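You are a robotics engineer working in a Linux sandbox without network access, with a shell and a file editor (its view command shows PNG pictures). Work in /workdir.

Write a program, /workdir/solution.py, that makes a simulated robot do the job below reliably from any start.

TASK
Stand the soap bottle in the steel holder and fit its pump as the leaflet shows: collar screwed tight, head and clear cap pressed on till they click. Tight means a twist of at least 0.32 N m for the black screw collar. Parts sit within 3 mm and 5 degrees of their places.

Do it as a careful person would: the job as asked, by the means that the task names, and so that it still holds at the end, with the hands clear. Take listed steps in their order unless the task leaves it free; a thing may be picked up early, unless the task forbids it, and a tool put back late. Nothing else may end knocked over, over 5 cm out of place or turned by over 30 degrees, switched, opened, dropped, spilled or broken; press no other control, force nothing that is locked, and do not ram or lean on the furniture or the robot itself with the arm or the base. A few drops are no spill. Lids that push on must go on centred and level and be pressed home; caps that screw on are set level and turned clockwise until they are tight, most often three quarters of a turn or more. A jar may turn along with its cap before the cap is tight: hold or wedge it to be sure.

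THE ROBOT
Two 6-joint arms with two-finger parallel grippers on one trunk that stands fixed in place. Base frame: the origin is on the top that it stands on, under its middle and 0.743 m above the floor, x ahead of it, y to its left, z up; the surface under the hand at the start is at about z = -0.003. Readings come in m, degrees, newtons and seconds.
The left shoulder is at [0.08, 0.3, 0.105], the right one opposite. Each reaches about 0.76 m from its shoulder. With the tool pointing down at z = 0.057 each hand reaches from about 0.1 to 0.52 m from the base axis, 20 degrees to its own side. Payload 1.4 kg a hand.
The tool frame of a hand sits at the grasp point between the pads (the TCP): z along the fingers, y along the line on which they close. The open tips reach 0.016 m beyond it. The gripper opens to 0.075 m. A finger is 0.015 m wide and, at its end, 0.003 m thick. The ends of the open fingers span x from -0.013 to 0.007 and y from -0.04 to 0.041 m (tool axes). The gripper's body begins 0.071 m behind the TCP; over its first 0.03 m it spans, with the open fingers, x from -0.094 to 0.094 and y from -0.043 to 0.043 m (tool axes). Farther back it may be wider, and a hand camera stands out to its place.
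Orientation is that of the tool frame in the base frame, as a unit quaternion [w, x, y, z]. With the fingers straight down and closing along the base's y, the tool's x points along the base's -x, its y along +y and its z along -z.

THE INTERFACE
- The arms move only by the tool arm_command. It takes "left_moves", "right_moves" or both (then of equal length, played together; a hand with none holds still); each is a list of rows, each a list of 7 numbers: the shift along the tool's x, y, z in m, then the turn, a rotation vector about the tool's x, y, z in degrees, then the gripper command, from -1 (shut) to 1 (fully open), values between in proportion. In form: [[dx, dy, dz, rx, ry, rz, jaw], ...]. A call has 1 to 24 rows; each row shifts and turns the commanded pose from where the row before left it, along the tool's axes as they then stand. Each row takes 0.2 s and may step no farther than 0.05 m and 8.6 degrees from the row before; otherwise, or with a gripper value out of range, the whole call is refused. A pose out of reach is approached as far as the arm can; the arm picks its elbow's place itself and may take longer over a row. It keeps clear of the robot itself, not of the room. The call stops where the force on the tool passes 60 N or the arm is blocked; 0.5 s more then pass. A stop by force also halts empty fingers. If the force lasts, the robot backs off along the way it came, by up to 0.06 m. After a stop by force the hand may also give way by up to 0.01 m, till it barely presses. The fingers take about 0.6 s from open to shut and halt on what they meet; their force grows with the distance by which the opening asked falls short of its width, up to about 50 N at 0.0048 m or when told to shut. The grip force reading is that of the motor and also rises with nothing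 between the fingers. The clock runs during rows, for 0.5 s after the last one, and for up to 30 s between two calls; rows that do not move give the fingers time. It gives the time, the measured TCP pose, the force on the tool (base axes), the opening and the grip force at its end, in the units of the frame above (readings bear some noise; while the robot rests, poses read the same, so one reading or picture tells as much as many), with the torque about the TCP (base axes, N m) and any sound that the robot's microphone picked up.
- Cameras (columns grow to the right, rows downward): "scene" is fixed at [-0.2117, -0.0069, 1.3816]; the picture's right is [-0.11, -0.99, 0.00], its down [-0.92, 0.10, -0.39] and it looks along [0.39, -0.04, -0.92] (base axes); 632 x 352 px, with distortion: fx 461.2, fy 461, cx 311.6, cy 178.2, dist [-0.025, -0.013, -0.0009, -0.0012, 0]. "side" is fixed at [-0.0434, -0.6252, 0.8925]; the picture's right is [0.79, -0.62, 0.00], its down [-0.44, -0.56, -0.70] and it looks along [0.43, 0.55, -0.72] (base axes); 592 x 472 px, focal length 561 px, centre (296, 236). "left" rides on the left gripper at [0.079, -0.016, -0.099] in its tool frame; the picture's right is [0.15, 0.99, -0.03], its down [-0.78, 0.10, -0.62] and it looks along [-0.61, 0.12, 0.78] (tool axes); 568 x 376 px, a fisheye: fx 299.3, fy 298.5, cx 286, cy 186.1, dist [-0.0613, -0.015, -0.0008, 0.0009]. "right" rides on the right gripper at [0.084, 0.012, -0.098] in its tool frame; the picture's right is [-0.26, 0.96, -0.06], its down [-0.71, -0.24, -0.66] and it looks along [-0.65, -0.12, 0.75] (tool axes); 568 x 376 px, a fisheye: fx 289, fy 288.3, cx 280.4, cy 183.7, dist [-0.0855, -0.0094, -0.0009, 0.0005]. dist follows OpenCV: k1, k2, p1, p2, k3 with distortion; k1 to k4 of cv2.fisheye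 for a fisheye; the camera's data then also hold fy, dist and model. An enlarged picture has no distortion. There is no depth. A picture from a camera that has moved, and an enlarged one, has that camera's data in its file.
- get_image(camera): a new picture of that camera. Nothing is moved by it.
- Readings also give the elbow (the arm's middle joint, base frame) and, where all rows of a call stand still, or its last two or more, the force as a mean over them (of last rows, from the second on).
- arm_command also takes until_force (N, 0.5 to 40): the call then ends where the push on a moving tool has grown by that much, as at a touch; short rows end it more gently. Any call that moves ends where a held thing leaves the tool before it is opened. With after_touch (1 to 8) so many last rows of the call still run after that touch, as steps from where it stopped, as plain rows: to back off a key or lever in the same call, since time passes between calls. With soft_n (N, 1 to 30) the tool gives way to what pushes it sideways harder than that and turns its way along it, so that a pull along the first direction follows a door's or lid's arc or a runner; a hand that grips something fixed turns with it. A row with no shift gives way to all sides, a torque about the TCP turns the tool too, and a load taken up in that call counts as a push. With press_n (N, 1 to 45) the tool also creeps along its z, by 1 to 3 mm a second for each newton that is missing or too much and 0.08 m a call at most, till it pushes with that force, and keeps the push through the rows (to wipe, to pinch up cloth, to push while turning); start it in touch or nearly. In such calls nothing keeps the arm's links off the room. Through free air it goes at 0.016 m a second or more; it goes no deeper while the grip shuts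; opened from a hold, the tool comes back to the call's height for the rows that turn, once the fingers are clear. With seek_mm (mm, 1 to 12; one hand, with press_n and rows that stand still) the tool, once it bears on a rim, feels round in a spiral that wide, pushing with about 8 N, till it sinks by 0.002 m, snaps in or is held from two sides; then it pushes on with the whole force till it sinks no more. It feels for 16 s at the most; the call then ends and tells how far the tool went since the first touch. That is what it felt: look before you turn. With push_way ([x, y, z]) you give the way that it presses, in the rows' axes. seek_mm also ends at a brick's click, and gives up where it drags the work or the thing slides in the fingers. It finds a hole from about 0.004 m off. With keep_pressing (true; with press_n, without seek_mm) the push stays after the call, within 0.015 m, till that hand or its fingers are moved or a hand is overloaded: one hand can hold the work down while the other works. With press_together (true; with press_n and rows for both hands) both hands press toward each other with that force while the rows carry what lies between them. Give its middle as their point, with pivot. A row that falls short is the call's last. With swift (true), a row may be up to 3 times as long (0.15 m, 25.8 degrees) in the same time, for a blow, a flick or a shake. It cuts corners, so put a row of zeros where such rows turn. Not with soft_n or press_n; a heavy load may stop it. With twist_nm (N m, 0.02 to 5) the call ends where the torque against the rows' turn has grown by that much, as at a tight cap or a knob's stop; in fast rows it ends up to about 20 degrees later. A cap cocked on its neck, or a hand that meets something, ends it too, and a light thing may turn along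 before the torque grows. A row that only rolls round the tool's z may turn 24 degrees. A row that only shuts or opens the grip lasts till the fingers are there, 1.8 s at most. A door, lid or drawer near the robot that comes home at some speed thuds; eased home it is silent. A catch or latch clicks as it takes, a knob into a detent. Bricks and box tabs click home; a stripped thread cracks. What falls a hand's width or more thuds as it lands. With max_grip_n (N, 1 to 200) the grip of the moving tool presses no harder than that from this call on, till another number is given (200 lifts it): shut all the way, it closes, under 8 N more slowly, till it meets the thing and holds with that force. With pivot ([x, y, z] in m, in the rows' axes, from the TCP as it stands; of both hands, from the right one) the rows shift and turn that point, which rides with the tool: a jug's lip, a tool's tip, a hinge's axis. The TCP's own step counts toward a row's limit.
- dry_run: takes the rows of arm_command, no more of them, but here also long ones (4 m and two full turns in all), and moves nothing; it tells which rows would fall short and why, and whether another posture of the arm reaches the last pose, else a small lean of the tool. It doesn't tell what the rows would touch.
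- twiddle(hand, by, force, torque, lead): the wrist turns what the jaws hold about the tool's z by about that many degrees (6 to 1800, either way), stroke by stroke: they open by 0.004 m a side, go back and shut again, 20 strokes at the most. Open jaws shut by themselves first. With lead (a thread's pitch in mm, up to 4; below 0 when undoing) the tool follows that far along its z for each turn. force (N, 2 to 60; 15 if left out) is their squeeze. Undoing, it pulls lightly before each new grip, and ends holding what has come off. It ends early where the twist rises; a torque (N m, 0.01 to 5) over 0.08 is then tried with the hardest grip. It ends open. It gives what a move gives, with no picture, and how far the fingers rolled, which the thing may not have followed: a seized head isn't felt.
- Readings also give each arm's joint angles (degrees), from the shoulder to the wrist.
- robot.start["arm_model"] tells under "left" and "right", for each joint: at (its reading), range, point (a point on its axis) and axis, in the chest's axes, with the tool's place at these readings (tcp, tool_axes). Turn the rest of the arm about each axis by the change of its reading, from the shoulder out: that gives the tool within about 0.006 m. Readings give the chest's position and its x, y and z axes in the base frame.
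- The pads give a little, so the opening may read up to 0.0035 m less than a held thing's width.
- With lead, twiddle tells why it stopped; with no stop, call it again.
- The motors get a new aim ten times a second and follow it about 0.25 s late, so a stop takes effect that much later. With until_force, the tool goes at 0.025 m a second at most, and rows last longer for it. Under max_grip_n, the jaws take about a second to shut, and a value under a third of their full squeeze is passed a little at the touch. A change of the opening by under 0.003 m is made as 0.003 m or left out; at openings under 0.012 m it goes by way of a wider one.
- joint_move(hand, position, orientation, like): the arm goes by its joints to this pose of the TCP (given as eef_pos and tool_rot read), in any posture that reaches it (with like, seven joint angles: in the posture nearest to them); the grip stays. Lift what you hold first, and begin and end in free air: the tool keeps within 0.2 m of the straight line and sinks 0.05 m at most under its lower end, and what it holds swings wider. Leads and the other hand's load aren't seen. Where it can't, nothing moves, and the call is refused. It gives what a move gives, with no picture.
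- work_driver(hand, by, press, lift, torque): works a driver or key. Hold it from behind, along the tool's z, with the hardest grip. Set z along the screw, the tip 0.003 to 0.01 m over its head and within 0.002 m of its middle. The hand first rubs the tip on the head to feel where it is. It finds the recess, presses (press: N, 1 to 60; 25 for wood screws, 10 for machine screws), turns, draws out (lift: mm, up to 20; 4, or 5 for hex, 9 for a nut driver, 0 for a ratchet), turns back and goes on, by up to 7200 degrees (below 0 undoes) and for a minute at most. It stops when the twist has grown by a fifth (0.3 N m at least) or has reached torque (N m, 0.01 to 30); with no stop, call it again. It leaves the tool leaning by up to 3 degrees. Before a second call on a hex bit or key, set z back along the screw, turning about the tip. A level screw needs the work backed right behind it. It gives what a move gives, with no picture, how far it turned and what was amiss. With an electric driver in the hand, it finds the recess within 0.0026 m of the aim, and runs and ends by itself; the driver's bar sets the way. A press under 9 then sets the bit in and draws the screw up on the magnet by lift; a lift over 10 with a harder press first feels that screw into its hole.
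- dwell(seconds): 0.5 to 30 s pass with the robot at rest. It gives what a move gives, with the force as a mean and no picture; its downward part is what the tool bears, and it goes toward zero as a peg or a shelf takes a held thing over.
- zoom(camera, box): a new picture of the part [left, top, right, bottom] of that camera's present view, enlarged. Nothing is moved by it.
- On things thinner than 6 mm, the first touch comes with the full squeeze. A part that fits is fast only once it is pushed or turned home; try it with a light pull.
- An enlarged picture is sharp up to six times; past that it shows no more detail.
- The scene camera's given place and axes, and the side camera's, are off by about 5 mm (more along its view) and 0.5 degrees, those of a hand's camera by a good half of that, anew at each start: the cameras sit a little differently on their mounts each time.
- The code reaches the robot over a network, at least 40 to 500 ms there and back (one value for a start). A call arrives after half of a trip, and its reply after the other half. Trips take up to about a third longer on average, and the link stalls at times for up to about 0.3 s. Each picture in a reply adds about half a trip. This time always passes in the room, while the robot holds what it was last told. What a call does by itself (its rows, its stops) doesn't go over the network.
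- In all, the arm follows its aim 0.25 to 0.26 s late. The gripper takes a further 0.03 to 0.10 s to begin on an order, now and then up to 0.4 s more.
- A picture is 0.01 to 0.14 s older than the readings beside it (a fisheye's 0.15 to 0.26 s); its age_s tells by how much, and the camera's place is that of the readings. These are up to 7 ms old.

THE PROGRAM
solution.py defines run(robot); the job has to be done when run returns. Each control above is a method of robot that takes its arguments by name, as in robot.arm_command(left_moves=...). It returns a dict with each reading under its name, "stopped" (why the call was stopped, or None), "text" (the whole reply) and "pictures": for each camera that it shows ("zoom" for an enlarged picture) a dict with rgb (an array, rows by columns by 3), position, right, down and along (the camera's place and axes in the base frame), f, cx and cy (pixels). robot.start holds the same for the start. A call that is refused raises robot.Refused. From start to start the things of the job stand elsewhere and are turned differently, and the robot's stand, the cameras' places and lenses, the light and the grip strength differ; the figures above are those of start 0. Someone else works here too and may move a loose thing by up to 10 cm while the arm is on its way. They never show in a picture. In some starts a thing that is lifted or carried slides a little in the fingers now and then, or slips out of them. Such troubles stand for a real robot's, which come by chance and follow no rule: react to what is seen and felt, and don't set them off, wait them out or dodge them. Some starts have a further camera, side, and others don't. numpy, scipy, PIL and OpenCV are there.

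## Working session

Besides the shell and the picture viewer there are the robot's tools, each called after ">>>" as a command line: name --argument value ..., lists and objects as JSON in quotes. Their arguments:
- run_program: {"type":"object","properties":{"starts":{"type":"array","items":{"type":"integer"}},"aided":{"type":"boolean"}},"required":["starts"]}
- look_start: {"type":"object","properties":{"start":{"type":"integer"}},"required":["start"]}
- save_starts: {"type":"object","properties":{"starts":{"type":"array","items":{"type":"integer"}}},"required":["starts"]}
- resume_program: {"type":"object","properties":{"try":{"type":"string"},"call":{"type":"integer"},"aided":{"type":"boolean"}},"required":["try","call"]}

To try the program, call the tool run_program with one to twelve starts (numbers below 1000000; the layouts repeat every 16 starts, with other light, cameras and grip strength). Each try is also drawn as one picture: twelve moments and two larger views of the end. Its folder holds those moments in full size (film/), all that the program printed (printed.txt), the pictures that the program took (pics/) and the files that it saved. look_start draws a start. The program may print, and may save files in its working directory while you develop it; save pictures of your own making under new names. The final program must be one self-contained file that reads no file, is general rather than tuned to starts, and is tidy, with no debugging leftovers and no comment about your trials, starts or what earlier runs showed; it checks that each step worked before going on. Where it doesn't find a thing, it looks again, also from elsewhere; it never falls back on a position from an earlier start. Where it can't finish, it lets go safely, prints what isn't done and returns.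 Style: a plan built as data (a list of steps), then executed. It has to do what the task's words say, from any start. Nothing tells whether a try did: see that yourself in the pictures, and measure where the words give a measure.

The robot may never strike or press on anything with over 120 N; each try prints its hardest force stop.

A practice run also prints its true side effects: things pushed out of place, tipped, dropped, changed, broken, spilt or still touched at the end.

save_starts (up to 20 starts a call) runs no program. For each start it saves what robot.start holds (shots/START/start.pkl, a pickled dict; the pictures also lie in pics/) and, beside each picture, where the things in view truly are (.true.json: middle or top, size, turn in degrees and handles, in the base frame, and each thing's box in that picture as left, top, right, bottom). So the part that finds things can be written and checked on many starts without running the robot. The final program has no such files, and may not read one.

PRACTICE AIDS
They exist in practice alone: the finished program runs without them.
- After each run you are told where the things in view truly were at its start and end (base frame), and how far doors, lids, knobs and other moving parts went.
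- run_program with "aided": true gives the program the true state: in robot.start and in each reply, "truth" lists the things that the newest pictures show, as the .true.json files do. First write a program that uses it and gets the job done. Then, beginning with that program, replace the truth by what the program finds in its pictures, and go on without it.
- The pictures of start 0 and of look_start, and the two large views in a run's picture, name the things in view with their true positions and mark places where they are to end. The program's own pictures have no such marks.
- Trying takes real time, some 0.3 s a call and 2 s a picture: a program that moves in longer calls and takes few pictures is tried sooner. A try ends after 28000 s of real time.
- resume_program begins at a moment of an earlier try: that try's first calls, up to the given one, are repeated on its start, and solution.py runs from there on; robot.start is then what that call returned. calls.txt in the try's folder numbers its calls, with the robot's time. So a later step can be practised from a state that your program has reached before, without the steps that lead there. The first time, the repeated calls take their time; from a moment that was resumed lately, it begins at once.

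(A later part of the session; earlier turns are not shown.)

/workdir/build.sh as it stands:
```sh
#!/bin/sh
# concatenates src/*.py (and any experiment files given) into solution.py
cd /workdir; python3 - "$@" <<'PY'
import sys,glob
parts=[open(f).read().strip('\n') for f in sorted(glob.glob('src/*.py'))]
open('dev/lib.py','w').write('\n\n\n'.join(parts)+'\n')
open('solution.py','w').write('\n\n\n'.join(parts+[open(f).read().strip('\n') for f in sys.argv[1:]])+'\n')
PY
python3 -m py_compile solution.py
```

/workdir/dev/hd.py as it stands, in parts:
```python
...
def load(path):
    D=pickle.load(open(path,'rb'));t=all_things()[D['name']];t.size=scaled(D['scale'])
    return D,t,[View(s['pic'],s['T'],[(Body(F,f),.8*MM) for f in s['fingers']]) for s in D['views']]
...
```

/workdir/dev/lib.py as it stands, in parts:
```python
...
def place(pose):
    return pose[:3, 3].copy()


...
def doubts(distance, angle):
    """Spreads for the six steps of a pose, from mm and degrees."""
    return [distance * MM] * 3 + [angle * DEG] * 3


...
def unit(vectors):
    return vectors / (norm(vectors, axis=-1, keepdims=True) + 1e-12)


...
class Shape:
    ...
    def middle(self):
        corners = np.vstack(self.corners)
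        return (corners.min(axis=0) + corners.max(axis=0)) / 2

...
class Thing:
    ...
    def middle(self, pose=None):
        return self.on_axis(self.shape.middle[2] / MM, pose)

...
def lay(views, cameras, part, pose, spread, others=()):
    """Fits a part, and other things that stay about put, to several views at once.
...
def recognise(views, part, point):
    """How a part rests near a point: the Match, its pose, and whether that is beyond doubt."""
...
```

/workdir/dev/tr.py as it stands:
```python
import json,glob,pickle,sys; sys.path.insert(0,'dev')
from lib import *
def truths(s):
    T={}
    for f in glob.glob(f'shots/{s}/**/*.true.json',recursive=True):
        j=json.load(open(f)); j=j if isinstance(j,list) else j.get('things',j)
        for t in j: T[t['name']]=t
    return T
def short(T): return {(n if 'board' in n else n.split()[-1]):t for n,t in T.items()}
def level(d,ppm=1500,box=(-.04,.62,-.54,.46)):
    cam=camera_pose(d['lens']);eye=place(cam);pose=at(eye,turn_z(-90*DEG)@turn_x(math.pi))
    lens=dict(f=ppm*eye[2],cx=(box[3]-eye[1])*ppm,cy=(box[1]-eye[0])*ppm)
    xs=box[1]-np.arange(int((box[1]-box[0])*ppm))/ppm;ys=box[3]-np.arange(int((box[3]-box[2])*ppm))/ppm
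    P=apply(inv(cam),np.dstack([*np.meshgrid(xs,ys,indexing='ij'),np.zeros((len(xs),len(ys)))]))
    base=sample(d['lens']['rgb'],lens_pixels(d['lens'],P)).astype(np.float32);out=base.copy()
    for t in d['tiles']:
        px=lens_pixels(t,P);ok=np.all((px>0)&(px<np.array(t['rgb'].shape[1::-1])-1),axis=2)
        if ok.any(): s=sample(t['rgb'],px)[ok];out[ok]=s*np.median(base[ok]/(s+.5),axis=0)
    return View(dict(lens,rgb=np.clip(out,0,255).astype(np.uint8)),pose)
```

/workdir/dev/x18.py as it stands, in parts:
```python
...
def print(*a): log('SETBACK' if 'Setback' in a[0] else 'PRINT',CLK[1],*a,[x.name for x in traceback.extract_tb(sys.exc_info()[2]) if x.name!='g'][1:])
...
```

```bash
cd /workdir && cat dev/hd.py && cat dev/cp8.py | head -60 && cat dev/base.py | head -40 && cat src/30_view.py
```

```text
import sys,time; sys.path.insert(0,'dev')
from tr import *
import lib
np.set_printoptions(precision=2,suppress=True,linewidth=190)
F=finger_shape()
def load(path):
    D=pickle.load(open(path,'rb'));t=all_things()[D['name']];t.size=scaled(D['scale'])
    return D,t,[View(s['pic'],s['T'],[(Body(F,f),.8*MM) for f in s['fingers']]) for s in D['views']]
def crop(v,t,P,cam=None,r=.02,n=300,dots=True):
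    cam=v.pose if cam is None else cam;c=lens_pixels(v.lens,apply(inv(cam),t.middle(P)));k=n/(2*r*v.magnification(t.middle(P)))
    im=cv2.warpAffine(v.rgb,np.c_[k*np.eye(2),n/2-k*c],(n,n),flags=cv2.INTER_CUBIC).astype(float);lo,hi=np.percentile(im,[1,99.8]);im=np.uint8(np.clip((im-lo)/(hi-lo),0,1)*255)
    B=t.body(P)
    if dots:
        for u in (lens_pixels(v.lens,apply(inv(cam)@B.frame,visible_edges(B,place(cam),[B])[0]))-c)*k+n/2: cv2.circle(im,tuple(np.round(u*8).astype(int)),8,(255,0,0),-1,cv2.LINE_AA,3)
    return im
def sheet(ims,cols,name='v/a.png'):
    ims=ims+[ims[0]*0]*(-len(ims)%cols);cv2.imwrite(name,np.vstack([np.hstack(ims[i:i+cols]) for i in range(0,len(ims),cols)])[...,::-1])
import sys,os,glob; sys.path.insert(0,'dev')
from cp import *
F_=sorted(glob.glob('runs/057_start84/rec*_cap.pkl'))+['runs/057_start%s_cap.pkl'%x for x in '86/rec100 91/rec1075 93/rec902 85/rec102 87/rec911'.split()]
for f in F_[int(sys.argv[1])::2]:
    D,t,V=load(f);t0=time.time()
    m,P,sure=recognise(V,t,D['point'])
    print(f[14:-8],'%.2f s%3d %s h%4d t%d %s %.1fs'%(m.score,m.support,'S' if sure else '-',heading(axis(P))/DEG,angle_between(axis(P),UP)/DEG,((t.middle(P)-D['truth']['centre'])*1000).round().astype(int),time.time()-t0),m.scores.ravel(),flush=True)
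import pickle,cv2
np.set_printoptions(precision=4,suppress=True,linewidth=170)
def quat(R): return [float(v) for v in np.roll(Rot.from_matrix(R).as_quat(),1)]
def mat(q): return Rot.from_quat(np.roll(q,-1)).as_matrix()
def Rt(az,tilt,roll=0):
    return rotv([0,0,np.radians(az)])@rotv([0,-np.radians(tilt),0])@np.diag([-1,1,-1.])@rotv([0,0,np.radians(roll)])
def proj(p,X):
    d=np.array(X)-p['position']; x,y,z=d@p['right'],d@p['down'],d@p['along']
    if p.get('model')=='fisheye':
        r=np.hypot(x,y);t=np.arctan2(r,z);k=p['dist'];td=t*(1+k[0]*t**2+k[1]*t**4+k[2]*t**6+k[3]*t**8)
        return np.array([p['cx']+p['f']*td*x/r,p['cy']+p['fy']*td*y/r]).T
    return np.array([p['cx']+p['f']*x/z,p['cy']+p['f']*y/z]).T
class Arm:
    def __init__(s,robot,h,start=None):
        s.robot=robot;s.h=h;st=start or robot.start;s.k=Kin(st,h);s.r=st;s.jaw=1.0
        p=st['pictures'][h];s.cam=p
        s.ct=s.R.T@(p['position']-s.p); s.cR=s.R.T@np.array([p['right'],p['down'],p['along']]).T
        s.r=robot.start
    @property
    def p(s): return np.array(s.r[s.h+'_eef_pos'])
    @property
    def R(s): return mat(s.r[s.h+'_tool_rot'])
    @property
    def q(s): return np.radians(np.array(s.r[s.h+'_joint angles'])[J])
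    def send(s,rows,**kw):
        for i in range(0,len(rows),24):
            s.r=s.robot.arm_command(**{s.h+'_moves':[[float(v) for v in r] for r in rows[i:i+24]]},**kw)
            if s.r['stopped'] or 'out of reach' in s.r['text']: print(s.h,'STOP',s.r['stopped'],[l for l in s.r['text'].split('\n') if 'reach' in l]);break
        return s.r
    def rows(s,poses,step=0.04,turn=8):
        p,R=s.p,s.R;out=[]
        for p1,R1 in poses:
            w=logr(R.T@R1);n=int(max(np.linalg.norm(p1-p)/step,np.degrees(np.linalg.norm(w))/turn))+1
            for i in range(n):
                out.append([*((R@rotv(w*i/n)).T@(p1-p)/n),*np.degrees(w/n),s.jaw])
            p,R=p1,R1
        return out
    def line(s,p,R=None,step=0.04,**kw): return s.send(s.rows([(np.array(p),s.R if R is None else R)],step),**kw)
    def jm(s,q):
        q0=s.q;n=int(np.degrees(np.abs(q-q0).max())/5)+1
# ---------------------------------------------------------------- pictures

def camera_pose(picture):
    pose = shift(*picture["position"])
    axes = np.array([picture["right"], picture["down"], picture["along"]]).T
    pose[:3, :3] = Rotation.from_matrix(axes).as_matrix()
    return pose


def lens_pixels(lens, points):
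    """The pixels of points that are given in a camera's own frame."""
    points = np.asarray(points)
    across = norm(points[..., :2], axis=-1) + 1e-12
    if lens.get("model") == "fisheye":
        radius = np.arctan2(across, points[..., 2])
        radius = radius * np.polyval([*lens["dist"][::-1], 1], np.minimum(radius, 1.3) ** 2)
    else:
        radius = across / np.maximum(points[..., 2], 1e-3)
        if "dist" in lens:
            radius = radius * np.polyval([*lens["dist"][1::-1], 1], np.minimum(radius, 1.0) ** 2)
    focal = [lens["f"], lens.get("fy", lens["f"])]
    return points[..., :2] * (radius / across)[..., None] * focal + [lens["cx"], lens["cy"]]


def zoom_on(robot, name, lens, pose, point, radius):
    """An enlarged picture that holds a ball about a point."""
    middle = apply(inv(pose), point)
    right = unit(np.cross([0, 1, 0], middle))
    down = unit(np.cross(middle, right))
    pixels = lens_pixels(lens, middle + radius * np.array([right, -right, down, -down]))
    size = np.array(lens["rgb"].shape[1::-1])
    low = np.clip(pixels.min(0), 0, size - 30)
    high = np.clip(pixels.max(0), low + 30, size)
    return robot.zoom(camera=name, box=[*low.tolist(), *high.tolist()])["pictures"]["zoom"]


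class View:
    """A picture with the pose of its camera, and the edges in it."""

    DIRECTIONS = 12

    def __init__(self, picture, pose, riders=(), fixtures=()):
        """Riders move with the camera and fixtures don't; both hide things, each with a margin."""
        self.lens, self.pose, self.rgb = picture, pose, picture["rgb"]
        self.riders, self.fixtures, self.maps = list(riders), list(fixtures), {}
        self.size = np.array(self.rgb.shape[1::-1])
        self.tones = np.log(self.rgb.astype(np.float32) + np.float32(0.15 * self.rgb.mean() + 4))
        self.smooth = cv2.GaussianBlur(self.tones, (0, 0), 0.9)
        self.ground_tone = np.median(self.tones[::4, ::4], axis=(0, 1))
        self.open = np.ones(self.rgb.shape[:2], np.float32)

    def blank(self, bodies, margin):
        """Leaves what the bodies cover out of later searches; of flat ones, just their rims."""
        for body in bodies:
            for corners in body.shape.corners:
                if apply(inv(self.pose) @ body.frame, corners)[:, 2].min() < 0.02:
                    continue
                pixels = np.clip(self.pixels(apply(body.frame, corners)), -9000, 9000)
                outline = cv2.convexHull(pixels.astype(np.int32))
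                cv2.polylines(self.open, [outline, np.int32(pixels[-4:])], True, 0, 2 * margin + 1)
                if np.ptp(corners[:, 2]) > np.ptp(corners[:, 0]) / 15:
                    cv2.fillConvexPoly(self.open, outline, 0)
        self.maps = {}

    def leave_out(self, body):
        self.blank([body], 2)
        self.fixtures.append((body, -0.5 * MM))

    def screens(self, pose):
        """What hides things from the camera at that pose."""
        return self.fixtures + [(Body(body.shape, pose @ body.frame), margin)
                                for body, margin in self.riders]

    def pixels(self, points):
        return lens_pixels(self.lens, apply(inv(self.pose), points))

    def holds(self, pixels, border=3):
        return np.all((pixels >= border) & (pixels < self.size - 1 - border), axis=-1)

    def tone(self, points):
        """The middling colour at some points, in logarithms."""
        return np.median(sample(self.smooth, [self.pixels(points)])[0], axis=0)

    def rays(self, pixels):
        """The directions of the pixels of an enlarged picture."""
        flat = (np.asarray(pixels) - [self.lens["cx"], self.lens["cy"]]) / self.lens["f"]
        return unit(flat @ self.pose[:3, :2].T + self.pose[:3, 2])

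    def on_level(self, pixels, height):
        rays, eye = self.rays(pixels), place(self.pose)
        return eye + rays * (height - eye[2]) / rays[..., 2:]

    def magnification(self, point):
        """Pixels to the metre at a point."""
        return self.lens["f"] / max(apply(inv(self.pose), point)[2], 0.02)

    def nearest_edges(self, pixels, normals, reach):
        """For each pixel, how far along its normal the likeliest edge lies, and how clear it is."""
        steps = np.arange(-int(reach) - 2, int(reach) + 3)
        along = normals[:, ::-1] * [1, -1]
        profiles = np.mean([sample(self.smooth, (pixels + side * along)[:, None]
                                   + steps[:, None] * normals[:, None])
                            for side in (-3, -1, 1, 3)], axis=0)
        slope = norm(profiles[:, 2:] - profiles[:, :-2], axis=2)
        before, here, after = slope[:, :-2], slope[:, 1:-1], slope[:, 2:]
        peak = 0.5 * (before - after) / np.minimum(before - 2 * here + after, -1e-6)
        offsets = steps[2:-2] + np.clip(peak, -0.5, 0.5)
        clear = here ** 2 / (here ** 2 + 0.03 ** 2) * ((here >= before) & (here >= after))
        best = np.arange(len(pixels)), np.argmax(clear * np.exp(-(offsets / reach) ** 2), axis=1)
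        return offsets[best], clear[best] * self.holds(pixels)

    def edge_maps(self, shrink):
        """For each direction, where the shrunk picture has a thin edge across it (0 to 255)."""
        if shrink not in self.maps:
            direction, clear = thin_edges(*steepest(shrunk(self.tones, shrink)))
            self.maps[shrink], full = [], 255 * shrunk(self.open, shrink)
            for index in range(self.DIRECTIONS):
                off = wrap(direction - index * math.pi / self.DIRECTIONS, math.pi)
                facing = cv2.GaussianBlur(clear * np.exp(-(off / (20 * DEG)) ** 2), (0, 0), 0.9)
                self.maps[shrink].append(np.uint8(np.minimum(2.3 * facing, 1) * full + 0.5))
        return self.maps[shrink]

    def patches(self, colour, shrink):
        """A shrunk picture whose sum over a patch is the length of that part of its border where
        the inside is nearer to a colour than the outside."""
        if (colour, shrink) not in self.maps:
            vivid = np.float32(self.ground_tone + 2.6 * np.array(colour) - 0.9 * np.mean(colour))
            unlike = np.sqrt(sum((cv2.GaussianBlur(shrunk(self.tones[..., band], shrink), (0, 0), 1.0)
                                  - vivid[band]) ** 2 for band in range(3)))
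            dx, dy = (cv2.Scharr(unlike, -1, *order, scale=1 / 32) for order in ((1, 0), (0, 1)))
            weight = shrunk(self.open, shrink) / np.sqrt(dx * dx + dy * dy + 0.02 ** 2)
            self.maps[colour, shrink] = np.gradient(dx * weight, axis=1) + np.gradient(dy * weight, axis=0)
        return self.maps[colour, shrink]


def sample(image, pixels):
    """An image's values at a grid of pixels."""
    return cv2.remap(image, np.asarray(pixels, np.float32), None, cv2.INTER_LINEAR,
                     borderMode=cv2.BORDER_REPLICATE)


def shrunk(image, shrink):
    if shrink == 1:
        return image
    return cv2.resize(image, None, fx=1 / shrink, fy=1 / shrink, interpolation=cv2.INTER_AREA)


def steepest(tones):
    """At each pixel, the direction in which the colour changes most, and how steeply it does."""
    xx = yy = xy = 0
    for band in range(3):
        smooth = cv2.GaussianBlur(tones[..., band], (0, 0), 0.7)
        dx, dy = (cv2.Scharr(smooth, -1, *order, scale=1 / 16) for order in ((1, 0), (0, 1)))
        xx, yy, xy = xx + dx * dx, yy + dy * dy, xy + dx * dy
    return 0.5 * np.arctan2(2 * xy, xx - yy), np.sqrt(xx + yy)


def thin_edges(direction, slope):
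    """That direction, and how clearly each pixel lies on the crest of a sharp change (0 to 1)."""
    rows, columns = np.indices(slope.shape, np.float32, sparse=True)

    def across(step):
        return cv2.remap(slope, columns + step * np.cos(direction), rows + step * np.sin(direction),
                         cv2.INTER_LINEAR, borderMode=cv2.BORDER_REPLICATE)
    sharp = np.maximum(slope - np.minimum(across(2.5), across(-2.5)), 0) ** 2
    return direction, (slope >= np.maximum(across(1), across(-1))) * sharp / (sharp + 0.04 ** 2)
```

```bash
cd /workdir && ./build.sh && cat > dev/ac.py <<'EOF'
import sys,glob; sys.path.insert(0,'dev')
from hd import *
F_=sorted(f for f in glob.glob('runs/05[89]_*/rec*.pkl')+glob.glob('runs/06*/rec*.pkl') if 'cap' not in f)
out=[]
for f in F_[int(sys.argv[1])::2]:
    D,t,V=load(f)
    L=[];o=lib.lay
    def spy(*a,**k): r=o(*a,**k);L.append(r);return r
    lib.lay=spy;m,P,sure=lib.recognise(V,t,D['point']);lib.lay=o
    cams=[r for r in L if r[0] is m][0][1][:len(V)]
    each=[lay([v],[c],t,P,doubts(12,3)) for v,c in zip(V,cams)]
    dz=[(t.middle(e[1][1])-t.middle(P))@unit(t.middle(P)-place(c))*1000 for e,c in zip(each,cams)]
    print(f[5:-4],'%.2f'%m.score,'S' if sure else '-',m.scores.ravel(),'-> %.2f'%np.mean([e[0].score for e in each]),np.array([e[0].score for e in each]),np.round(dz),flush=True)
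EOF
ls runs/05[89]_*/rec*.pkl runs/06*/rec*.pkl | grep -v cap | wc -l
export OMP_NUM_THREADS=1; (timeout 560 python3 dev/ac.py 0 > /tmp/a0 2>&1 &  timeout 560 python3 dev/ac.py 1 > /tmp/a1 2>&1; wait); cat /tmp/a0 /tmp/a1 | wc -l;  cat /tmp/a0 /tmp/a1 | sort -k2,2n | awk '$2<0.68'
```

```text
245
245
064_start136/rec92_head 0.04 - [0.05 0.03] -> 0.04 [0.05 0.04] [-1. -4.]
065_start126/rec167_head 0.09 - [0.11 0.07] -> 0.09 [0.11 0.07] [-0. -0.]
065_start126/rec196_head 0.10 - [0.14 0.05] -> 0.09 [0.13 0.06] [-1.  1.]
064_start120/rec160_head 0.11 - [0.09 0.12] -> 0.10 [0.09 0.11] [0. 1.]
065_start120/rec103_head 0.11 - [0.11 0.1 ] -> 0.11 [0.11 0.1 ] [-2. -1.]
065_start120/rec138_head 0.11 - [0.14 0.09] -> 0.12 [0.14 0.1 ] [1. 2.]
065_start126/rec187_head 0.13 - [0.19 0.06] -> 0.13 [0.19 0.06] [0. 1.]
059_start104/rec561_head 0.14 - [0.12 0.17] -> 0.15 [0.12 0.17] [3. 1.]
065_start126/rec175_head 0.16 - [0.15 0.15] -> 0.16 [0.16 0.15] [-1.  1.]
064_start152/rec170_head 0.17 - [0.09 0.16 0.24] -> 0.17 [0.1  0.18 0.24] [-0. -2. -0.]
065_start137/rec548_head 0.19 - [0.19 0.18] -> 0.20 [0.19 0.2 ] [3. 2.]
065_start152/rec140_head 0.19 - [0.13 0.27 0.15] -> 0.19 [0.14 0.27 0.16] [-2. -1. -2.]
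064_start152/rec140_head 0.20 - [0.25 0.14] -> 0.21 [0.26 0.15] [-1.  5.]
065_start152/rec754_head 0.20 - [0.22 0.19 0.18] -> 0.20 [0.23 0.18 0.19] [ 3. -0.  2.]
064_start152/rec176_head 0.21 - [0.19 0.13 0.28] -> 0.23 [0.19 0.15 0.37] [-2. -4. -3.]
058_start98/rec396_collar 0.22 - [0.19 0.23] -> 0.21 [0.19 0.23] [-1. -1.]
064_start120/rec144_head 0.22 - [0.21 0.22] -> 0.23 [0.22 0.23] [7. 0.]
065_start126/rec264_head 0.22 - [0.22 0.2 ] -> 0.21 [0.22 0.2 ] [0. 2.]
064_start152/rec163_head 0.23 - [0.16 0.28] -> 0.23 [0.17 0.3 ] [ 6. -2.]
064_start152/rec92_head 0.25 - [0.32 0.15] -> 0.25 [0.33 0.17] [0. 2.]
065_start126/rec225_head 0.25 - [0.13 0.46 0.14] -> 0.26 [0.15 0.47 0.15] [ 2. -3.  3.]
065_start152/rec135_head 0.25 - [0.16 0.32] -> 0.24 [0.15 0.32] [ 4. -1.]
065_start152/rec729_head 0.25 - [0.22 0.27] -> 0.24 [0.21 0.27] [-1.  1.]
064_start120/rec187_head 0.27 - [0.23 0.29] -> 0.30 [0.31 0.29] [-2.  1.]
065_start120/rec166_head 0.27 - [0.35 0.24 0.2 ] -> 0.26 [0.32 0.24 0.2 ] [-0.  2. -4.]
065_start152/rec721_head 0.27 - [0.37 0.15] -> 0.27 [0.37 0.16] [1. 3.]
065_start152/rec750_head 0.27 - [0.13 0.38] -> 0.27 [0.15 0.38] [-5. -0.]
059_start112/rec224_collar 0.28 - [0.4  0.22 0.19] -> 0.28 [0.39 0.23 0.22] [1. 3. 3.]
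065_start120/rec189_head 0.29 - [0.24 0.32] -> 0.29 [0.26 0.32] [4. 1.]
065_start152/rec85_head 0.29 - [0.2  0.37] -> 0.30 [0.22 0.37] [-0. -1.]
065_start126/rec220_head 0.30 - [0.15 0.43] -> 0.29 [0.16 0.43] [-1. -1.]
064_start131/rec94_head 0.31 - [0.33 0.27] -> 0.33 [0.38 0.29] [11. -5.]
065_start120/rec152_head 0.32 - [0.54 0.17 0.2 ] -> 0.32 [0.55 0.19 0.21] [ 2. -2. -2.]
059_start112/rec219_collar 0.33 - [0.44 0.19] -> 0.33 [0.47 0.19] [ 3. -0.]
065_start152/rec116_head 0.33 - [0.24 0.21 0.48] -> 0.32 [0.25 0.21 0.49] [ 5. -0. -2.]
064_start120/rec107_head 0.34 - [0.32 0.34] -> 0.33 [0.32 0.35] [-4. -1.]
064_start120/rec224_head 0.34 - [0.56 0.24 0.18] -> 0.34 [0.56 0.25 0.2 ] [ 1.  1. -6.]
065_start152/rec111_head 0.34 - [0.47 0.19] -> 0.33 [0.47 0.19] [-3. -1.]
065_start120/rec161_head 0.35 - [0.36 0.32] -> 0.35 [0.37 0.32] [3. 3.]
065_start152/rec89_head 0.36 - [0.3  0.27 0.45] -> 0.37 [0.32 0.29 0.48] [-9.  1.  4.]
064_start120/rec207_head 0.37 S [0.4  0.41 0.24] -> 0.38 [0.43 0.44 0.25] [-2. -3. -0.]
065_start120/rec147_head 0.37 S [0.51 0.18] -> 0.37 [0.56 0.19] [5. 1.]
059_start109/rec107_head 0.41 - [0.46 0.33] -> 0.47 [0.52 0.42] [ 2. -8.]
059_start109/rec111_head 0.41 - [0.4  0.29 0.49] -> 0.78 [0.76 0.75 0.81] [ -8. -10.  -8.]
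059_start109/rec511_head 0.41 - [0.37 0.42] -> 0.43 [0.43 0.44] [-8.  1.]
059_start109/rec515_head 0.41 S [0.35 0.36 0.47] -> 0.77 [0.75 0.75 0.81] [ -7. -10.  -7.]
064_start120/rec217_head 0.42 - [0.54 0.28] -> 0.43 [0.56 0.3 ] [11. -0.]
064_start120/rec201_head 0.43 S [0.4  0.44] -> 0.44 [0.43 0.44] [-0.  0.]
065_start126/rec127_head 0.44 S [0.42 0.5  0.37] -> 0.79 [0.83 0.81 0.72] [-7. -7. -8.]
065_start126/rec156_head 0.44 S [0.44 0.49 0.36] -> 0.78 [0.82 0.8  0.73] [ -8. -10.  -8.]
059_start109/rec115_head 0.45 - [0.36 0.47 0.47] -> 0.79 [0.75 0.81 0.8 ] [-11.  -7.  -8.]
065_start126/rec254_head 0.45 - [0.47 0.5  0.35] -> 0.78 [0.83 0.81 0.72] [-7. -7. -9.]
065_start126/rec94_head 0.45 S [0.46 0.49 0.37] -> 0.79 [0.83 0.8  0.73] [-7. -8. -7.]
059_start109/rec519_head 0.46 S [0.35 0.5  0.48] -> 0.79 [0.75 0.81 0.81] [-10.  -7.  -8.]
065_start126/rec89_head 0.47 - [0.43 0.48] -> 0.81 [0.83 0.8 ] [-8. -8.]
065_start126/rec131_head 0.48 S [0.49 0.45 0.44] -> 0.76 [0.81 0.72 0.75] [-8. -8. -7.]
065_start126/rec98_head 0.48 S [0.48 0.46 0.44] -> 0.76 [0.8  0.73 0.74] [-7. -9. -7.]
065_start126/rec160_head 0.49 S [0.5  0.45 0.47] -> 0.76 [0.8  0.73 0.76] [-8. -8. -6.]
065_start126/rec258_head 0.49 S [0.5  0.45 0.46] -> 0.76 [0.81 0.72 0.76] [-7. -8. -6.]
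065_start126/rec151_head 0.50 - [0.45 0.52] -> 0.81 [0.82 0.8 ] [-5. -7.]
059_start109/rec251_collar 0.53 S [0.52 0.52] -> 0.66 [0.65 0.67] [-4. -6.]
065_start126/rec249_head 0.53 S [0.45 0.6 ] -> 0.82 [0.83 0.81] [-5. -4.]
065_start126/rec122_head 0.55 S [0.51 0.56] -> 0.82 [0.83 0.81] [-5. -4.]
065_start152/rec656_head 0.55 - [0.57 0.5  0.53] -> 0.78 [0.81 0.74 0.78] [-7. -9. -6.]
064_start153/rec160_collar 0.57 S [0.57 0.55] -> 0.64 [0.56 0.71] [0. 5.]
065_start120/rec621_head 0.61 S [0.66 0.62 0.48] -> 0.82 [0.79 0.84 0.82] [-6. -7. -7.]
065_start152/rec762_head 0.61 - [0.58 0.6 ] -> 0.79 [0.76 0.82] [-6. -7.]
059_start109/rec123_collar 0.62 S [0.62 0.61] -> 0.67 [0.66 0.67] [-3. -2.]
064_start102/rec101_collar 0.62 S [0.64 0.57] -> 0.65 [0.64 0.66] [-0.  2.]
064_start120/rec244_head 0.64 - [0.59 0.64] -> 0.81 [0.78 0.84] [-6. -7.]
065_start120/rec705_head 0.64 - [0.62 0.63] -> 0.82 [0.79 0.85] [-4. -7.]
065_start124/rec231_collar 0.64 S [0.65 0.62] -> 0.65 [0.65 0.64] [0. 0.]
065_start120/rec612_head 0.65 - [0.65 0.62] -> 0.81 [0.78 0.84] [-6. -7.]
058_start98/rec368_collar 0.66 S [0.66 0.64] -> 0.66 [0.68 0.64] [ 1. -0.]
064_start130/rec222_collar 0.66 S [0.65 0.65] -> 0.66 [0.66 0.66] [-0.  1.]
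065_start124/rec128_collar 0.66 S [0.64 0.65] -> 0.65 [0.65 0.66] [0. 0.]
065_start129/rec261_collar 0.66 S [0.67 0.63] -> 0.65 [0.67 0.64] [-0.  0.]
058_start102/rec103_collar 0.67 S [0.65 0.67] -> 0.66 [0.66 0.67] [ 0. -0.]
058_start102/rec305_collar 0.67 S [0.65 0.67] -> 0.66 [0.66 0.67] [0. 0.]
058_start98/rec113_collar 0.67 S [0.65 0.66] -> 0.66 [0.66 0.67] [ 0. -0.]
064_start168/rec121_collar 0.67 S [0.64 0.68] -> 0.66 [0.65 0.68] [ 0. -0.]
065_start125/rec105_collar 0.67 S [0.66 0.65] -> 0.67 [0.66 0.67] [ 0. -0.]
065_start129/rec101_collar 0.67 S [0.69 0.63] -> 0.67 [0.69 0.64] [0. 0.]
```

```bash
cd /workdir && cat /tmp/a0 /tmp/a1 | python3 -c "
import sys,re,collections,pickle,glob,numpy as np
R=collections.defaultdict(lambda:collections.defaultdict(list))
for l in sys.stdin:
    m=re.match(r'(\S+)/rec\d+_(\w+) (\S+) . \[.*?\] -> (\S+) \[.*?\] \[(.*)\]',l)
    if float(m[4])>.6: R[m[1]][m[2]]+=list(map(float,m[5].split()))
for k in sorted(R):
    D=pickle.load(open(sorted(glob.glob('runs/%s/rec*.pkl'%k))[0],'rb'))
    c=[l for l in open('runs/%s/log.txt'%k) if l.startswith('calib')]
    print(k,'%.3f'%D['scale'],{n:'%.1f'%np.median(v) for n,v in R[k].items()},c[-1][:50].strip() if c else '')
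"
```

```text
058_start100 1.001 {'collar': '0.0', 'head': '0.0'} calib 15 [0.82 0.72 0.7 ] [0.55 0.82 0.79] least 0
058_start101 1.012 {'head': '-0.5', 'collar': '0.0'} calib 15 [0.65 0.48 0.56] [0.53 0.69 0.72] least 0
058_start102 1.032 {'collar': '0.0', 'head': '0.0'} calib 14 [0.77 0.68 0.72] [0.65 0.64 0.65] least 0
058_start103 0.965 {'collar': '0.0', 'head': '0.0'} calib 15 [0.78 0.67 0.76] [0.57 0.77 0.8 ] least 0
058_start94 0.968 {'collar': '-0.5', 'head': '-1.0'} calib 15 [0.81 0.73 0.73] [0.55 0.74 0.6 ] least 0
058_start95 1.033 {'head': '0.0', 'collar': '0.0'} calib 15 [0.79 0.72 0.72] [0.56 0.79 0.33] least 0
058_start96 1.028 {'collar': '0.0', 'head': '0.0'} calib 15 [0.82 0.69 0.7 ] [0.51 0.81 0.67] least 0
058_start97 1.003 {'head': '0.0', 'collar': '0.0'} calib 15 [0.78 0.66 0.72] [0.68 0.75 0.64] least 0
058_start98 0.973 {'head': '0.0', 'collar': '0.0'} calib 15 [0.77 0.68 0.7 ] [0.6  0.66 0.77] least 0
058_start99 0.997 {'collar': '0.0', 'head': '0.0'} calib 15 [0.78 0.69 0.71] [0.58 0.76 0.78] least 0
059_start104 0.984 {'head': '0.0', 'collar': '0.0'} calib 15 [0.8  0.73 0.78] [0.55 0.69 0.69] least 0
059_start105 0.999 {'head': '0.0', 'collar': '0.0'} calib 14 [0.78 0.72 0.76] [0.6  0.71 0.69] least 0
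059_start106 0.997 {'head': '-1.0', 'collar': '0.0'} calib 15 [0.81 0.7  0.73] [0.63 0.69 0.67] least 0
059_start107 1.027 {'head': '0.0', 'collar': '0.0'} calib 15 [0.78 0.66 0.74] [0.69 0.65 0.75] least 0
059_start108 1.024 {'collar': '0.0', 'head': '0.0'} calib 15 [0.78 0.64 0.77] [0.72 0.7  0.71] least 0
059_start109 1.042 {'head': '-8.0', 'collar': '-3.5'} calib 15 [0.82 0.79 0.77] [0.51 0.72 0.59] least 0
059_start110 0.968 {'collar': '0.0', 'head': '0.0'} calib 14 [0.8  0.77 0.74] [0.67 0.68 0.72] least 0
059_start111 1.034 {'head': '0.0', 'collar': '0.0'} calib 15 [0.8  0.73 0.71] [0.71 0.8  0.76] least 0
059_start112 1.028 {'head': '0.0', 'collar': '0.0'} calib 15 [0.81 0.68 0.74] [0.54 0.77 0.82] least 0
059_start113 1.004 {'collar': '0.0', 'head': '0.0'} calib 15 [0.75 0.65 0.76] [0.56 0.72 0.67] least 0
064_start102 1.033 {'collar': '1.0', 'head': '0.0'} calib 14 [0.78 0.7  0.74] [0.65 0.64 0.84] least 0
064_start120 0.981 {'head': '-3.0', 'collar': '0.0'} calib 15 [0.78 0.67 0.63] [0.61 0.77 0.44] least 0
064_start130 0.970 {'collar': '0.5', 'head': '-0.5'} calib 15 [0.74 0.6  0.66] [0.26 0.34 0.82] least 0
064_start131 0.995 {'head': '-1.0', 'collar': '0.0'} calib 15 [0.79 0.69 0.7 ] [0.63 0.73 0.77] least 0
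064_start136 0.980 {'head': '0.0', 'collar': '0.0'} calib 15 [0.78 0.68 0.75] [0.7  0.78 0.47] least 0
064_start137 1.000 {'collar': '0.0', 'head': '0.0'} calib 14 [0.85 0.7  0.78] [0.64 0.71 0.74] least 0
064_start152 0.981 {'head': '0.0', 'collar': '0.0'} calib 14 [0.76 0.68 0.76] [0.64 0.7  0.56] least 0
064_start153 0.988 {'collar': '2.5', 'head': '2.0'} calib 14 [0.79 0.73 0.73] [0.54 0.72 0.65] least 0
064_start168 0.983 {'head': '-1.0', 'collar': '0.0'} calib 15 [0.73 0.64 0.75] [0.35 0.8  0.53] least 0
064_start184 0.984 {'head': '0.0', 'collar': '0.0'} calib 14 [0.78 0.66 0.77] [0.56 0.67 0.52] least 0
065_start120 0.979 {'head': '-1.0', 'collar': '0.0'} calib 15 [0.83 0.69 0.6 ] [0.68 0.73 0.53] least 0
065_start124 1.029 {'collar': '0.0', 'head': '0.0'} calib 15 [0.79 0.64 0.65] [0.68 0.74 0.83] least 0
065_start125 1.032 {'collar': '0.0', 'head': '0.0'} calib 15 [0.81 0.75 0.79] [0.65 0.77 0.82] least 0
065_start126 0.977 {'head': '-7.0'} calib 14 [0.75 0.68 0.74] [0.65 0.7  0.53] least 0
065_start127 1.028 {'head': '0.0', 'collar': '0.0'} calib 15 [0.82 0.68 0.67] [0.74 0.8  0.83] least 0
065_start128 1.028 {'collar': '0.0', 'head': '0.0'} calib 15 [0.8  0.69 0.75] [0.56 0.77 0.75] least 0
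065_start129 1.004 {'collar': '0.0', 'head': '-0.5'} calib 15 [0.8  0.6  0.76] [0.55 0.71 0.59] least 0
065_start131 0.993 {'collar': '0.0', 'head': '0.0'} calib 15 [0.8  0.66 0.69] [0.64 0.74 0.75] least 0
065_start137 0.999 {'head': '0.0', 'collar': '0.0'} calib 14 [0.85 0.69 0.68] [0.61 0.69 0.59] least 0
065_start152 0.983 {'head': '-1.0', 'collar': '0.0'} calib 14 [0.76 0.7  0.77] [0.65 0.7  0.56] least 0
```

```bash
cd /workdir && cat src/80_calib.py && cat src/60_things.py
```

```text
# ---------------------------------------------------------------- measuring the arms by their cameras

def resect(view, bodies, point, distance, angle):
    """Corrects a view's camera, about a point, till it sees bodies where they are: a Match."""
    start = np.r_[-slide(view, bodies, point, 3 * distance * MM), 0, 0, 0]
    reaches = [4 + 5 * angle] * 3 + [4 + 2 * angle] * 2 + [5, 4, 3, 2]
    return fit([view], lambda values: ([about(point, from_steps(values)) @ view.pose], bodies),
               doubts(distance, angle), reaches, start)


def find_mount(arm, views):
    """Finds where a hand's camera sits, from views that show its wide open fingers."""
    found = []
    for view in views:
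        view.pose, view.riders = arm.mount, []
        fingers = both_fingers(finger_edges(), np.eye(4), arm.opening)
        found.append(resect(view, fingers, np.zeros(3), 3.5, 0.3).values)
    arm.mount = from_steps(np.median(found, axis=0)) @ arm.mount


def calibrate(bench):
    """Looks at holder and boards from several sides and works out the joints' offsets, the
    table's height and the parts' size."""
    survey(bench)
    marks = [bench.things[name] for name in LANDMARKS]
    shots = []
    for arm in bench.arms:
        near, far = sorted(marks[1:], key=lambda mark: norm(place(mark.pose) - arm.chain.base))
        fingers = []
        bench.park(bench.other(arm))
        for mark, swing, descent, distance in (
                (near, -50, 50, 0.25), (near, 50, 50, 0.3), (marks[0], 60, 45, 0.24), (far, 0, 30, 0.34),
                (marks[0], 0, 25, 0.36), (marks[0], 0, 50, 0.22), (marks[0], -60, 45, 0.27)):
            point = apply(mark.pose, [0, 0, 0.03])
            sight = slanted(arm.bearing(point) + swing * DEG, descent * DEG)
            if bench.look_from(arm, point, (distance, distance + 0.07), sight):
                shots.append((arm, arm.q, bench.view(arm, point, 0.13, marks), point))
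                if len(fingers) < 3:
                    fingers.append(arm.view(apply(arm.tool, [0, 0, -0.015]), 0.065))
        if len(fingers) < 3:
            raise Setback(f"the {arm.name} hand gets too few views of holder and boards")
        find_mount(arm, fingers)
    bench.park(*bench.arms)
    overview = plan_view(bench.robot, "scene", bench.cameras["scene"])
    overview.fixtures = [(thing.body(), 1.5 * MM) for thing in bench.resting(marks)]
    correction = adjust(bench, marks, shots, overview)
    bench.cameras["scene"] = correction @ bench.cameras["scene"]
    for thing in bench.resting(marks):
        pose = correction @ thing.pose
        ray = thing.middle(pose) - place(bench.cameras["scene"])
        if thing.name == "pump" and thing.tilt < 45 * DEG:
            sink = pose[2, 3] - bench.table - POST[2] * MM * bench.scale
        else:
            sink = thing.heights(pose)[0] - bench.ground(thing.middle(pose))[2]
        thing.pose = shift(*-ray * sink / ray[2]) @ pose
    for name in GRIPS:
        bench.things[name].size = scaled(bench.scale)


def adjust(bench, marks, shots, overview):
    """Fits joint offsets, table height, size and landmarks to all shots at once.

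    Gives the correction for the camera of the overview.
    """
    flat = [at([*place(mark.pose)[:2], 0], turn_z(heading(axis(mark.pose, 0)))) for mark in marks]
    spreads = [[1.5 * DEG] * 12, [0.01, 0.025, 0.025, 0.025], [0.012, 0.012, 2 * DEG] * len(marks),
               doubts(8, 0.5), doubts(1.2, 0.25) * len(shots)]
    cuts = np.cumsum([len(spread) for spread in spreads])[:-1]

    def arrange(values):
        offsets, (table, grown, *sides), moves, scene, errors = np.split(values, cuts)
        bench.table, bench.scale = table, 1 + grown
        for arm, offset in zip(bench.arms, offsets.reshape(2, 6)):
            arm.offset = offset
        for mark, pose, (x, y, yaw) in zip(marks, flat, moves.reshape(-1, 3)):
            mark.pose = shift(x, y, table) @ pose @ turn_z(yaw)
            mark.size = np.diag([*np.add(sides, 1), 1, 1]) if mark.name == "board" else scaled(1 + grown)
        cameras = [about(point, from_steps(error)) @ arm.tool_at(q) @ arm.mount
                   for (arm, q, _, point), error in zip(shots, errors.reshape(-1, 6))]
        return [*cameras, overview.pose @ from_steps(scene)], [mark.body() for mark in marks]
    start = [np.zeros(cuts[-1])]
    bodies = [mark.body(pose) for mark, pose in zip(marks, flat)]
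    for arm, q, view, point in shots:
        view.pose = arm.chain.tool(q) @ arm.mount
        start.append(resect(view, bodies, point, 15, 3).values)
    match = fit([view for _, _, view, _ in shots] + [overview], arrange, np.concatenate(spreads),
                (12, 8, 6, 4, 3, 2), np.concatenate(start))
    cameras, _ = arrange(match.values)
    for mark, scores in zip(marks, np.sort(match.scores[:-1].T)):
        if scores[-2] < 0.42:
            mark.not_at.append(place(mark.pose))
            mark.pose = None
            raise Setback(f"the {mark.name} isn't where it seemed to be")
    return cameras[-1] @ inv(overview.pose)
# ---------------------------------------------------------------- the things of the job

# How a part is taken: at which heights on its axis, how wide it is there, from which sides while it
# stands and while it lies, with what force at most, and how far it is lifted.
Grip = namedtuple("Grip", "heights width standing lying force lift")
# How it goes on its base: the heights of its origin at which it is lined up, at which it comes to rest
# and at which it is home; the turns that it may have, the push before it is let go, the hand's most lean.
Seat = namedtuple("Seat", "base stops rest home period push lean")

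ALL_ROUND, SQUARE, ENDS, SIDES = range(0, 360, 10), range(0, 360, 90), (0, 180), (90, 270)
GRIPS = {  # grips after the first serve to get a part out of a corner
    "bottle": [Grip((60, 72), 44.2, SQUARE, ENDS, 35, 45)],
    "pump": [Grip((17.5,), 17.3, ALL_ROUND, ENDS, 35, 112), Grip((-10, -20), 22, (), ENDS, 35, 40)],
    "collar": [Grip((12.5,), 37.4, ALL_ROUND, ENDS, 200, 55), Grip((13,), 26, (), SIDES, 20, 40)],
    "head": [Grip((12.5,), 20.1, (*range(-20, 21, 10), *range(160, 201, 10)), SQUARE, 200, 40)],
    "cap": [Grip((34,), 37.5, ALL_ROUND, ENDS, 6, 55), Grip((25,), 50, (), SIDES, 6, 40)],
}
SEATS = {
    "bottle": Seat("holder", (52, 36), 10.5, 10.5, 90, 4, 80),
    "pump": Seat("bottle", (218, 143), 106, 106, 10, 4, 80),
    "collar": Seat("pump", (55, 6), -5, -13, 10, 3, 45),
    "head": Seat("pump", (60, 43.5), 38.5, 28, 90, 48, 36),
    "cap": Seat("collar", (78, 65, 30), 20, 18.2, 10, 4, 80),
}


def rests(tilts, step, spins=(0,), period=360):
    """Orientations: spun about the own axis, then tilted, then turned about the vertical by steps."""
    return [turn_z(yaw * DEG) @ turn_y(tilt * DEG) @ turn_z(spin * DEG)
            for tilt in tilts for yaw in np.arange(0, period, step) for spin in spins]


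class Thing:
    """A thing on the table: its shape, its colour, the ways it can rest, and where it is."""

    def __init__(self, name, shape, colour, rough_rests, fine_rests, rare_rests=()):
        """The colour is told from the table's, in logarithms. Rare rests show only from nearby."""
        self.name, self.shape, self.colour = name, shape, colour
        self.rough_rests, self.fine_rests, self.rare_rests = rough_rests, fine_rests, list(rare_rests)
        self.grip, self.seat = GRIPS.get(name, [None])[0], SEATS.get(name)
        self.stands = any(axis(rest)[2] > 0.9 for rest in fine_rests)
        self.pose, self.size = None, np.eye(4)
        self.not_at = []  # places at which it seemed to be from afar, but isn't
        self.clicked = False
        self.stuck = False  # pushed on so hard that pulling at it would lift the bottle

    def body(self, pose=None):
        return Body(self.shape, (self.pose if pose is None else pose) @ self.size)

    def on_axis(self, height, pose=None):
        return apply(self.body(pose).frame, [0, 0, height * MM])

    def middle(self, pose=None):
        return self.on_axis(self.shape.middle[2] / MM, pose)

    def heights(self, pose=None):
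        """Those of its lowest and highest point."""
        heights = apply(self.body(pose).frame, np.vstack(self.shape.corners))[:, 2]
        return heights.min(), heights.max()

    @property
    def top(self):
        return self.on_axis(np.vstack(self.shape.corners)[:, 2].max() / MM)

    @property
    def width(self):
        """Where it is gripped."""
        return self.grip.width * MM * self.size[0, 0]

    @property
    def tilt(self):
        return angle_between(axis(self.pose), UP)


def all_things():
    """In the order in which they are looked for."""
    blue, white, black = (-0.7, -0.48, -0.18), (0.17, 0.24, 0.37), (-1.15, -1.03, -0.84)
    steel, brown, glass = (-0.11, -0.02, 0.14), (-0.6, -0.92, -1.3), (-0.3, -0.14, 0.03)
    toward_robot = [turn_z(yaw * DEG) for yaw in range(-160, -20, 4)]
    upright, overturned = rests([0], 360), rests([180], 360)
    return {thing.name: thing for thing in (
        Thing("leaflet", leaflet_shape(), white, toward_robot, toward_robot),
        Thing("holder", holder_shape(), steel, rests([0], 30, period=90), rests([0], 7.5, period=90)),
        Thing("rack", rack_shape(), blue, rests([0], 6), rests([0], 4)),
        Thing("board", board_shape(), blue, rests([0], 6, period=180), rests([0], 4, period=180)),
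        Thing("bottle", bottle_shape(), brown, rests([0], 15, period=90) + rests([90], 15),
              rests([0], 10, period=90) + rests([13], 45, range(0, 90, 15)) + rests([90], 7.5)),
        Thing("pump", pump_shape(), white, rests([83], 10), rests([83], 5), upright),
        Thing("collar", collar_shape(), black, upright + rests([90], 72),
              upright + rests([13], 45) + rests([90], 15), overturned),
        Thing("head", head_shape(), white, rests([0], 90) + rests([90], 72, [90]),
              rests([0], 15) + rests([90], 20, (60, 120, 180, 240, 300)) + rests([72], 20),
              rests([180], 15)),
        Thing("cap", cap_shape(), glass, upright + rests([90], 15, period=180),
              upright + rests([90], 7.5, period=180), rests([80], 15)))}


def sweep(view, thing, poses, radius, detail, by_colour=0.4):
    """Slides a thing from each pose over a picture, staying level: a (score, pose) for each."""
    scale = view.magnification(np.mean([thing.middle(pose) for pose in poses], axis=0))
    shrink = max(1, round(np.ptp(thing.shape.points, axis=0).max() * scale / detail))
    span, found = int(radius * scale / shrink) + 1, []
    for pose in poses:
        body = thing.body(pose)
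        scores = edge_scores(view, [body], span, shrink, screened=radius < 0.023)
        if by_colour:
            scores += by_colour * outline_scores(view, body, thing.colour, span, shrink)
        score, moved = summit(scores, shrink)
        middle = apply(body.frame, thing.shape.points.mean(axis=0))
        found.append((score, shift(*view.on_level(view.pixels(middle) + moved, middle[2]) - middle) @ pose))
    return found


def best_first(found):
    return sorted(found, key=lambda entry: -entry[0])


def distinct(found, distance, angle):
    """Those of some (score, pose) that lie so many mm or degrees from all earlier ones."""
    kept = []
    for score, pose in found:
        if all(norm(to_steps(inv(pose) @ other) / doubts(distance, angle)) > 1 for other in kept):
            kept.append(pose)
            yield score, pose


def search(view, thing, spots, radius, possible):
    """Looks for a thing within a radius of spots on the ground: possible (score, pose), best first."""
    def laid(spots, rests):
        rests = [at(-np.r_[thing.middle(rest)[:2], thing.heights(rest)[0]], rest) for rest in rests]
        return [shift(*spot) @ rest for spot in spots for rest in rests]
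    detail, most = {"cap": (40, 16), "leaflet": (28, 16)}.get(thing.name, (28, 8))
    places, found = [], []
    for _, pose in best_first(sweep(view, thing, laid(spots, thing.rough_rests), radius, detail)):
        spot = np.r_[thing.middle(pose)[:2], spots[0][2]]
        if len(places) < most and all(norm(spot - other) > 0.025 for other in places) and possible(pose):
            places.append(spot)
    for spot in places:
        tried = []
        for rough, pose in best_first(sweep(view, thing, laid([spot], thing.fine_rests), 0.02, 50))[:3]:
            fine, pose = refine(view, thing, pose, 1 + min(thing.shape.radius // 0.04, 3))
            tried.append(((rough + fine) / 2, pose))
        found.append(best_first(tried)[0])
    return list(distinct((entry for entry in best_first(found) if possible(entry[1])), 30, 20))


def refine(view, thing, pose, shrink):
    """Lays a thing's shape closely over a picture: its score and pose."""
    middle, flat = thing.middle(pose), thing.shape.radius > 0.075

    def moved(values):
        return about(middle, from_steps(values)) @ pose

    def arrange(values):
        size = np.diag([*1 + values[6] + values[7:], 1 + values[6], 1])
        return [view.pose], [thing.body(moved(values) @ size)]
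    tilt, stretch = (0.3 * DEG, 0.015) if flat else (4 * DEG, 1e-4)
    match = fit([view], arrange, [4 * MM, 4 * MM, 3 * MM, tilt, tilt, 6 * DEG, 0.02, stretch, stretch],
                (2 + 2 * shrink, 2 + 2 * shrink, 2 + shrink, 2 + shrink, 3, 2, 2))
    return match.score, moved(match.values)
```

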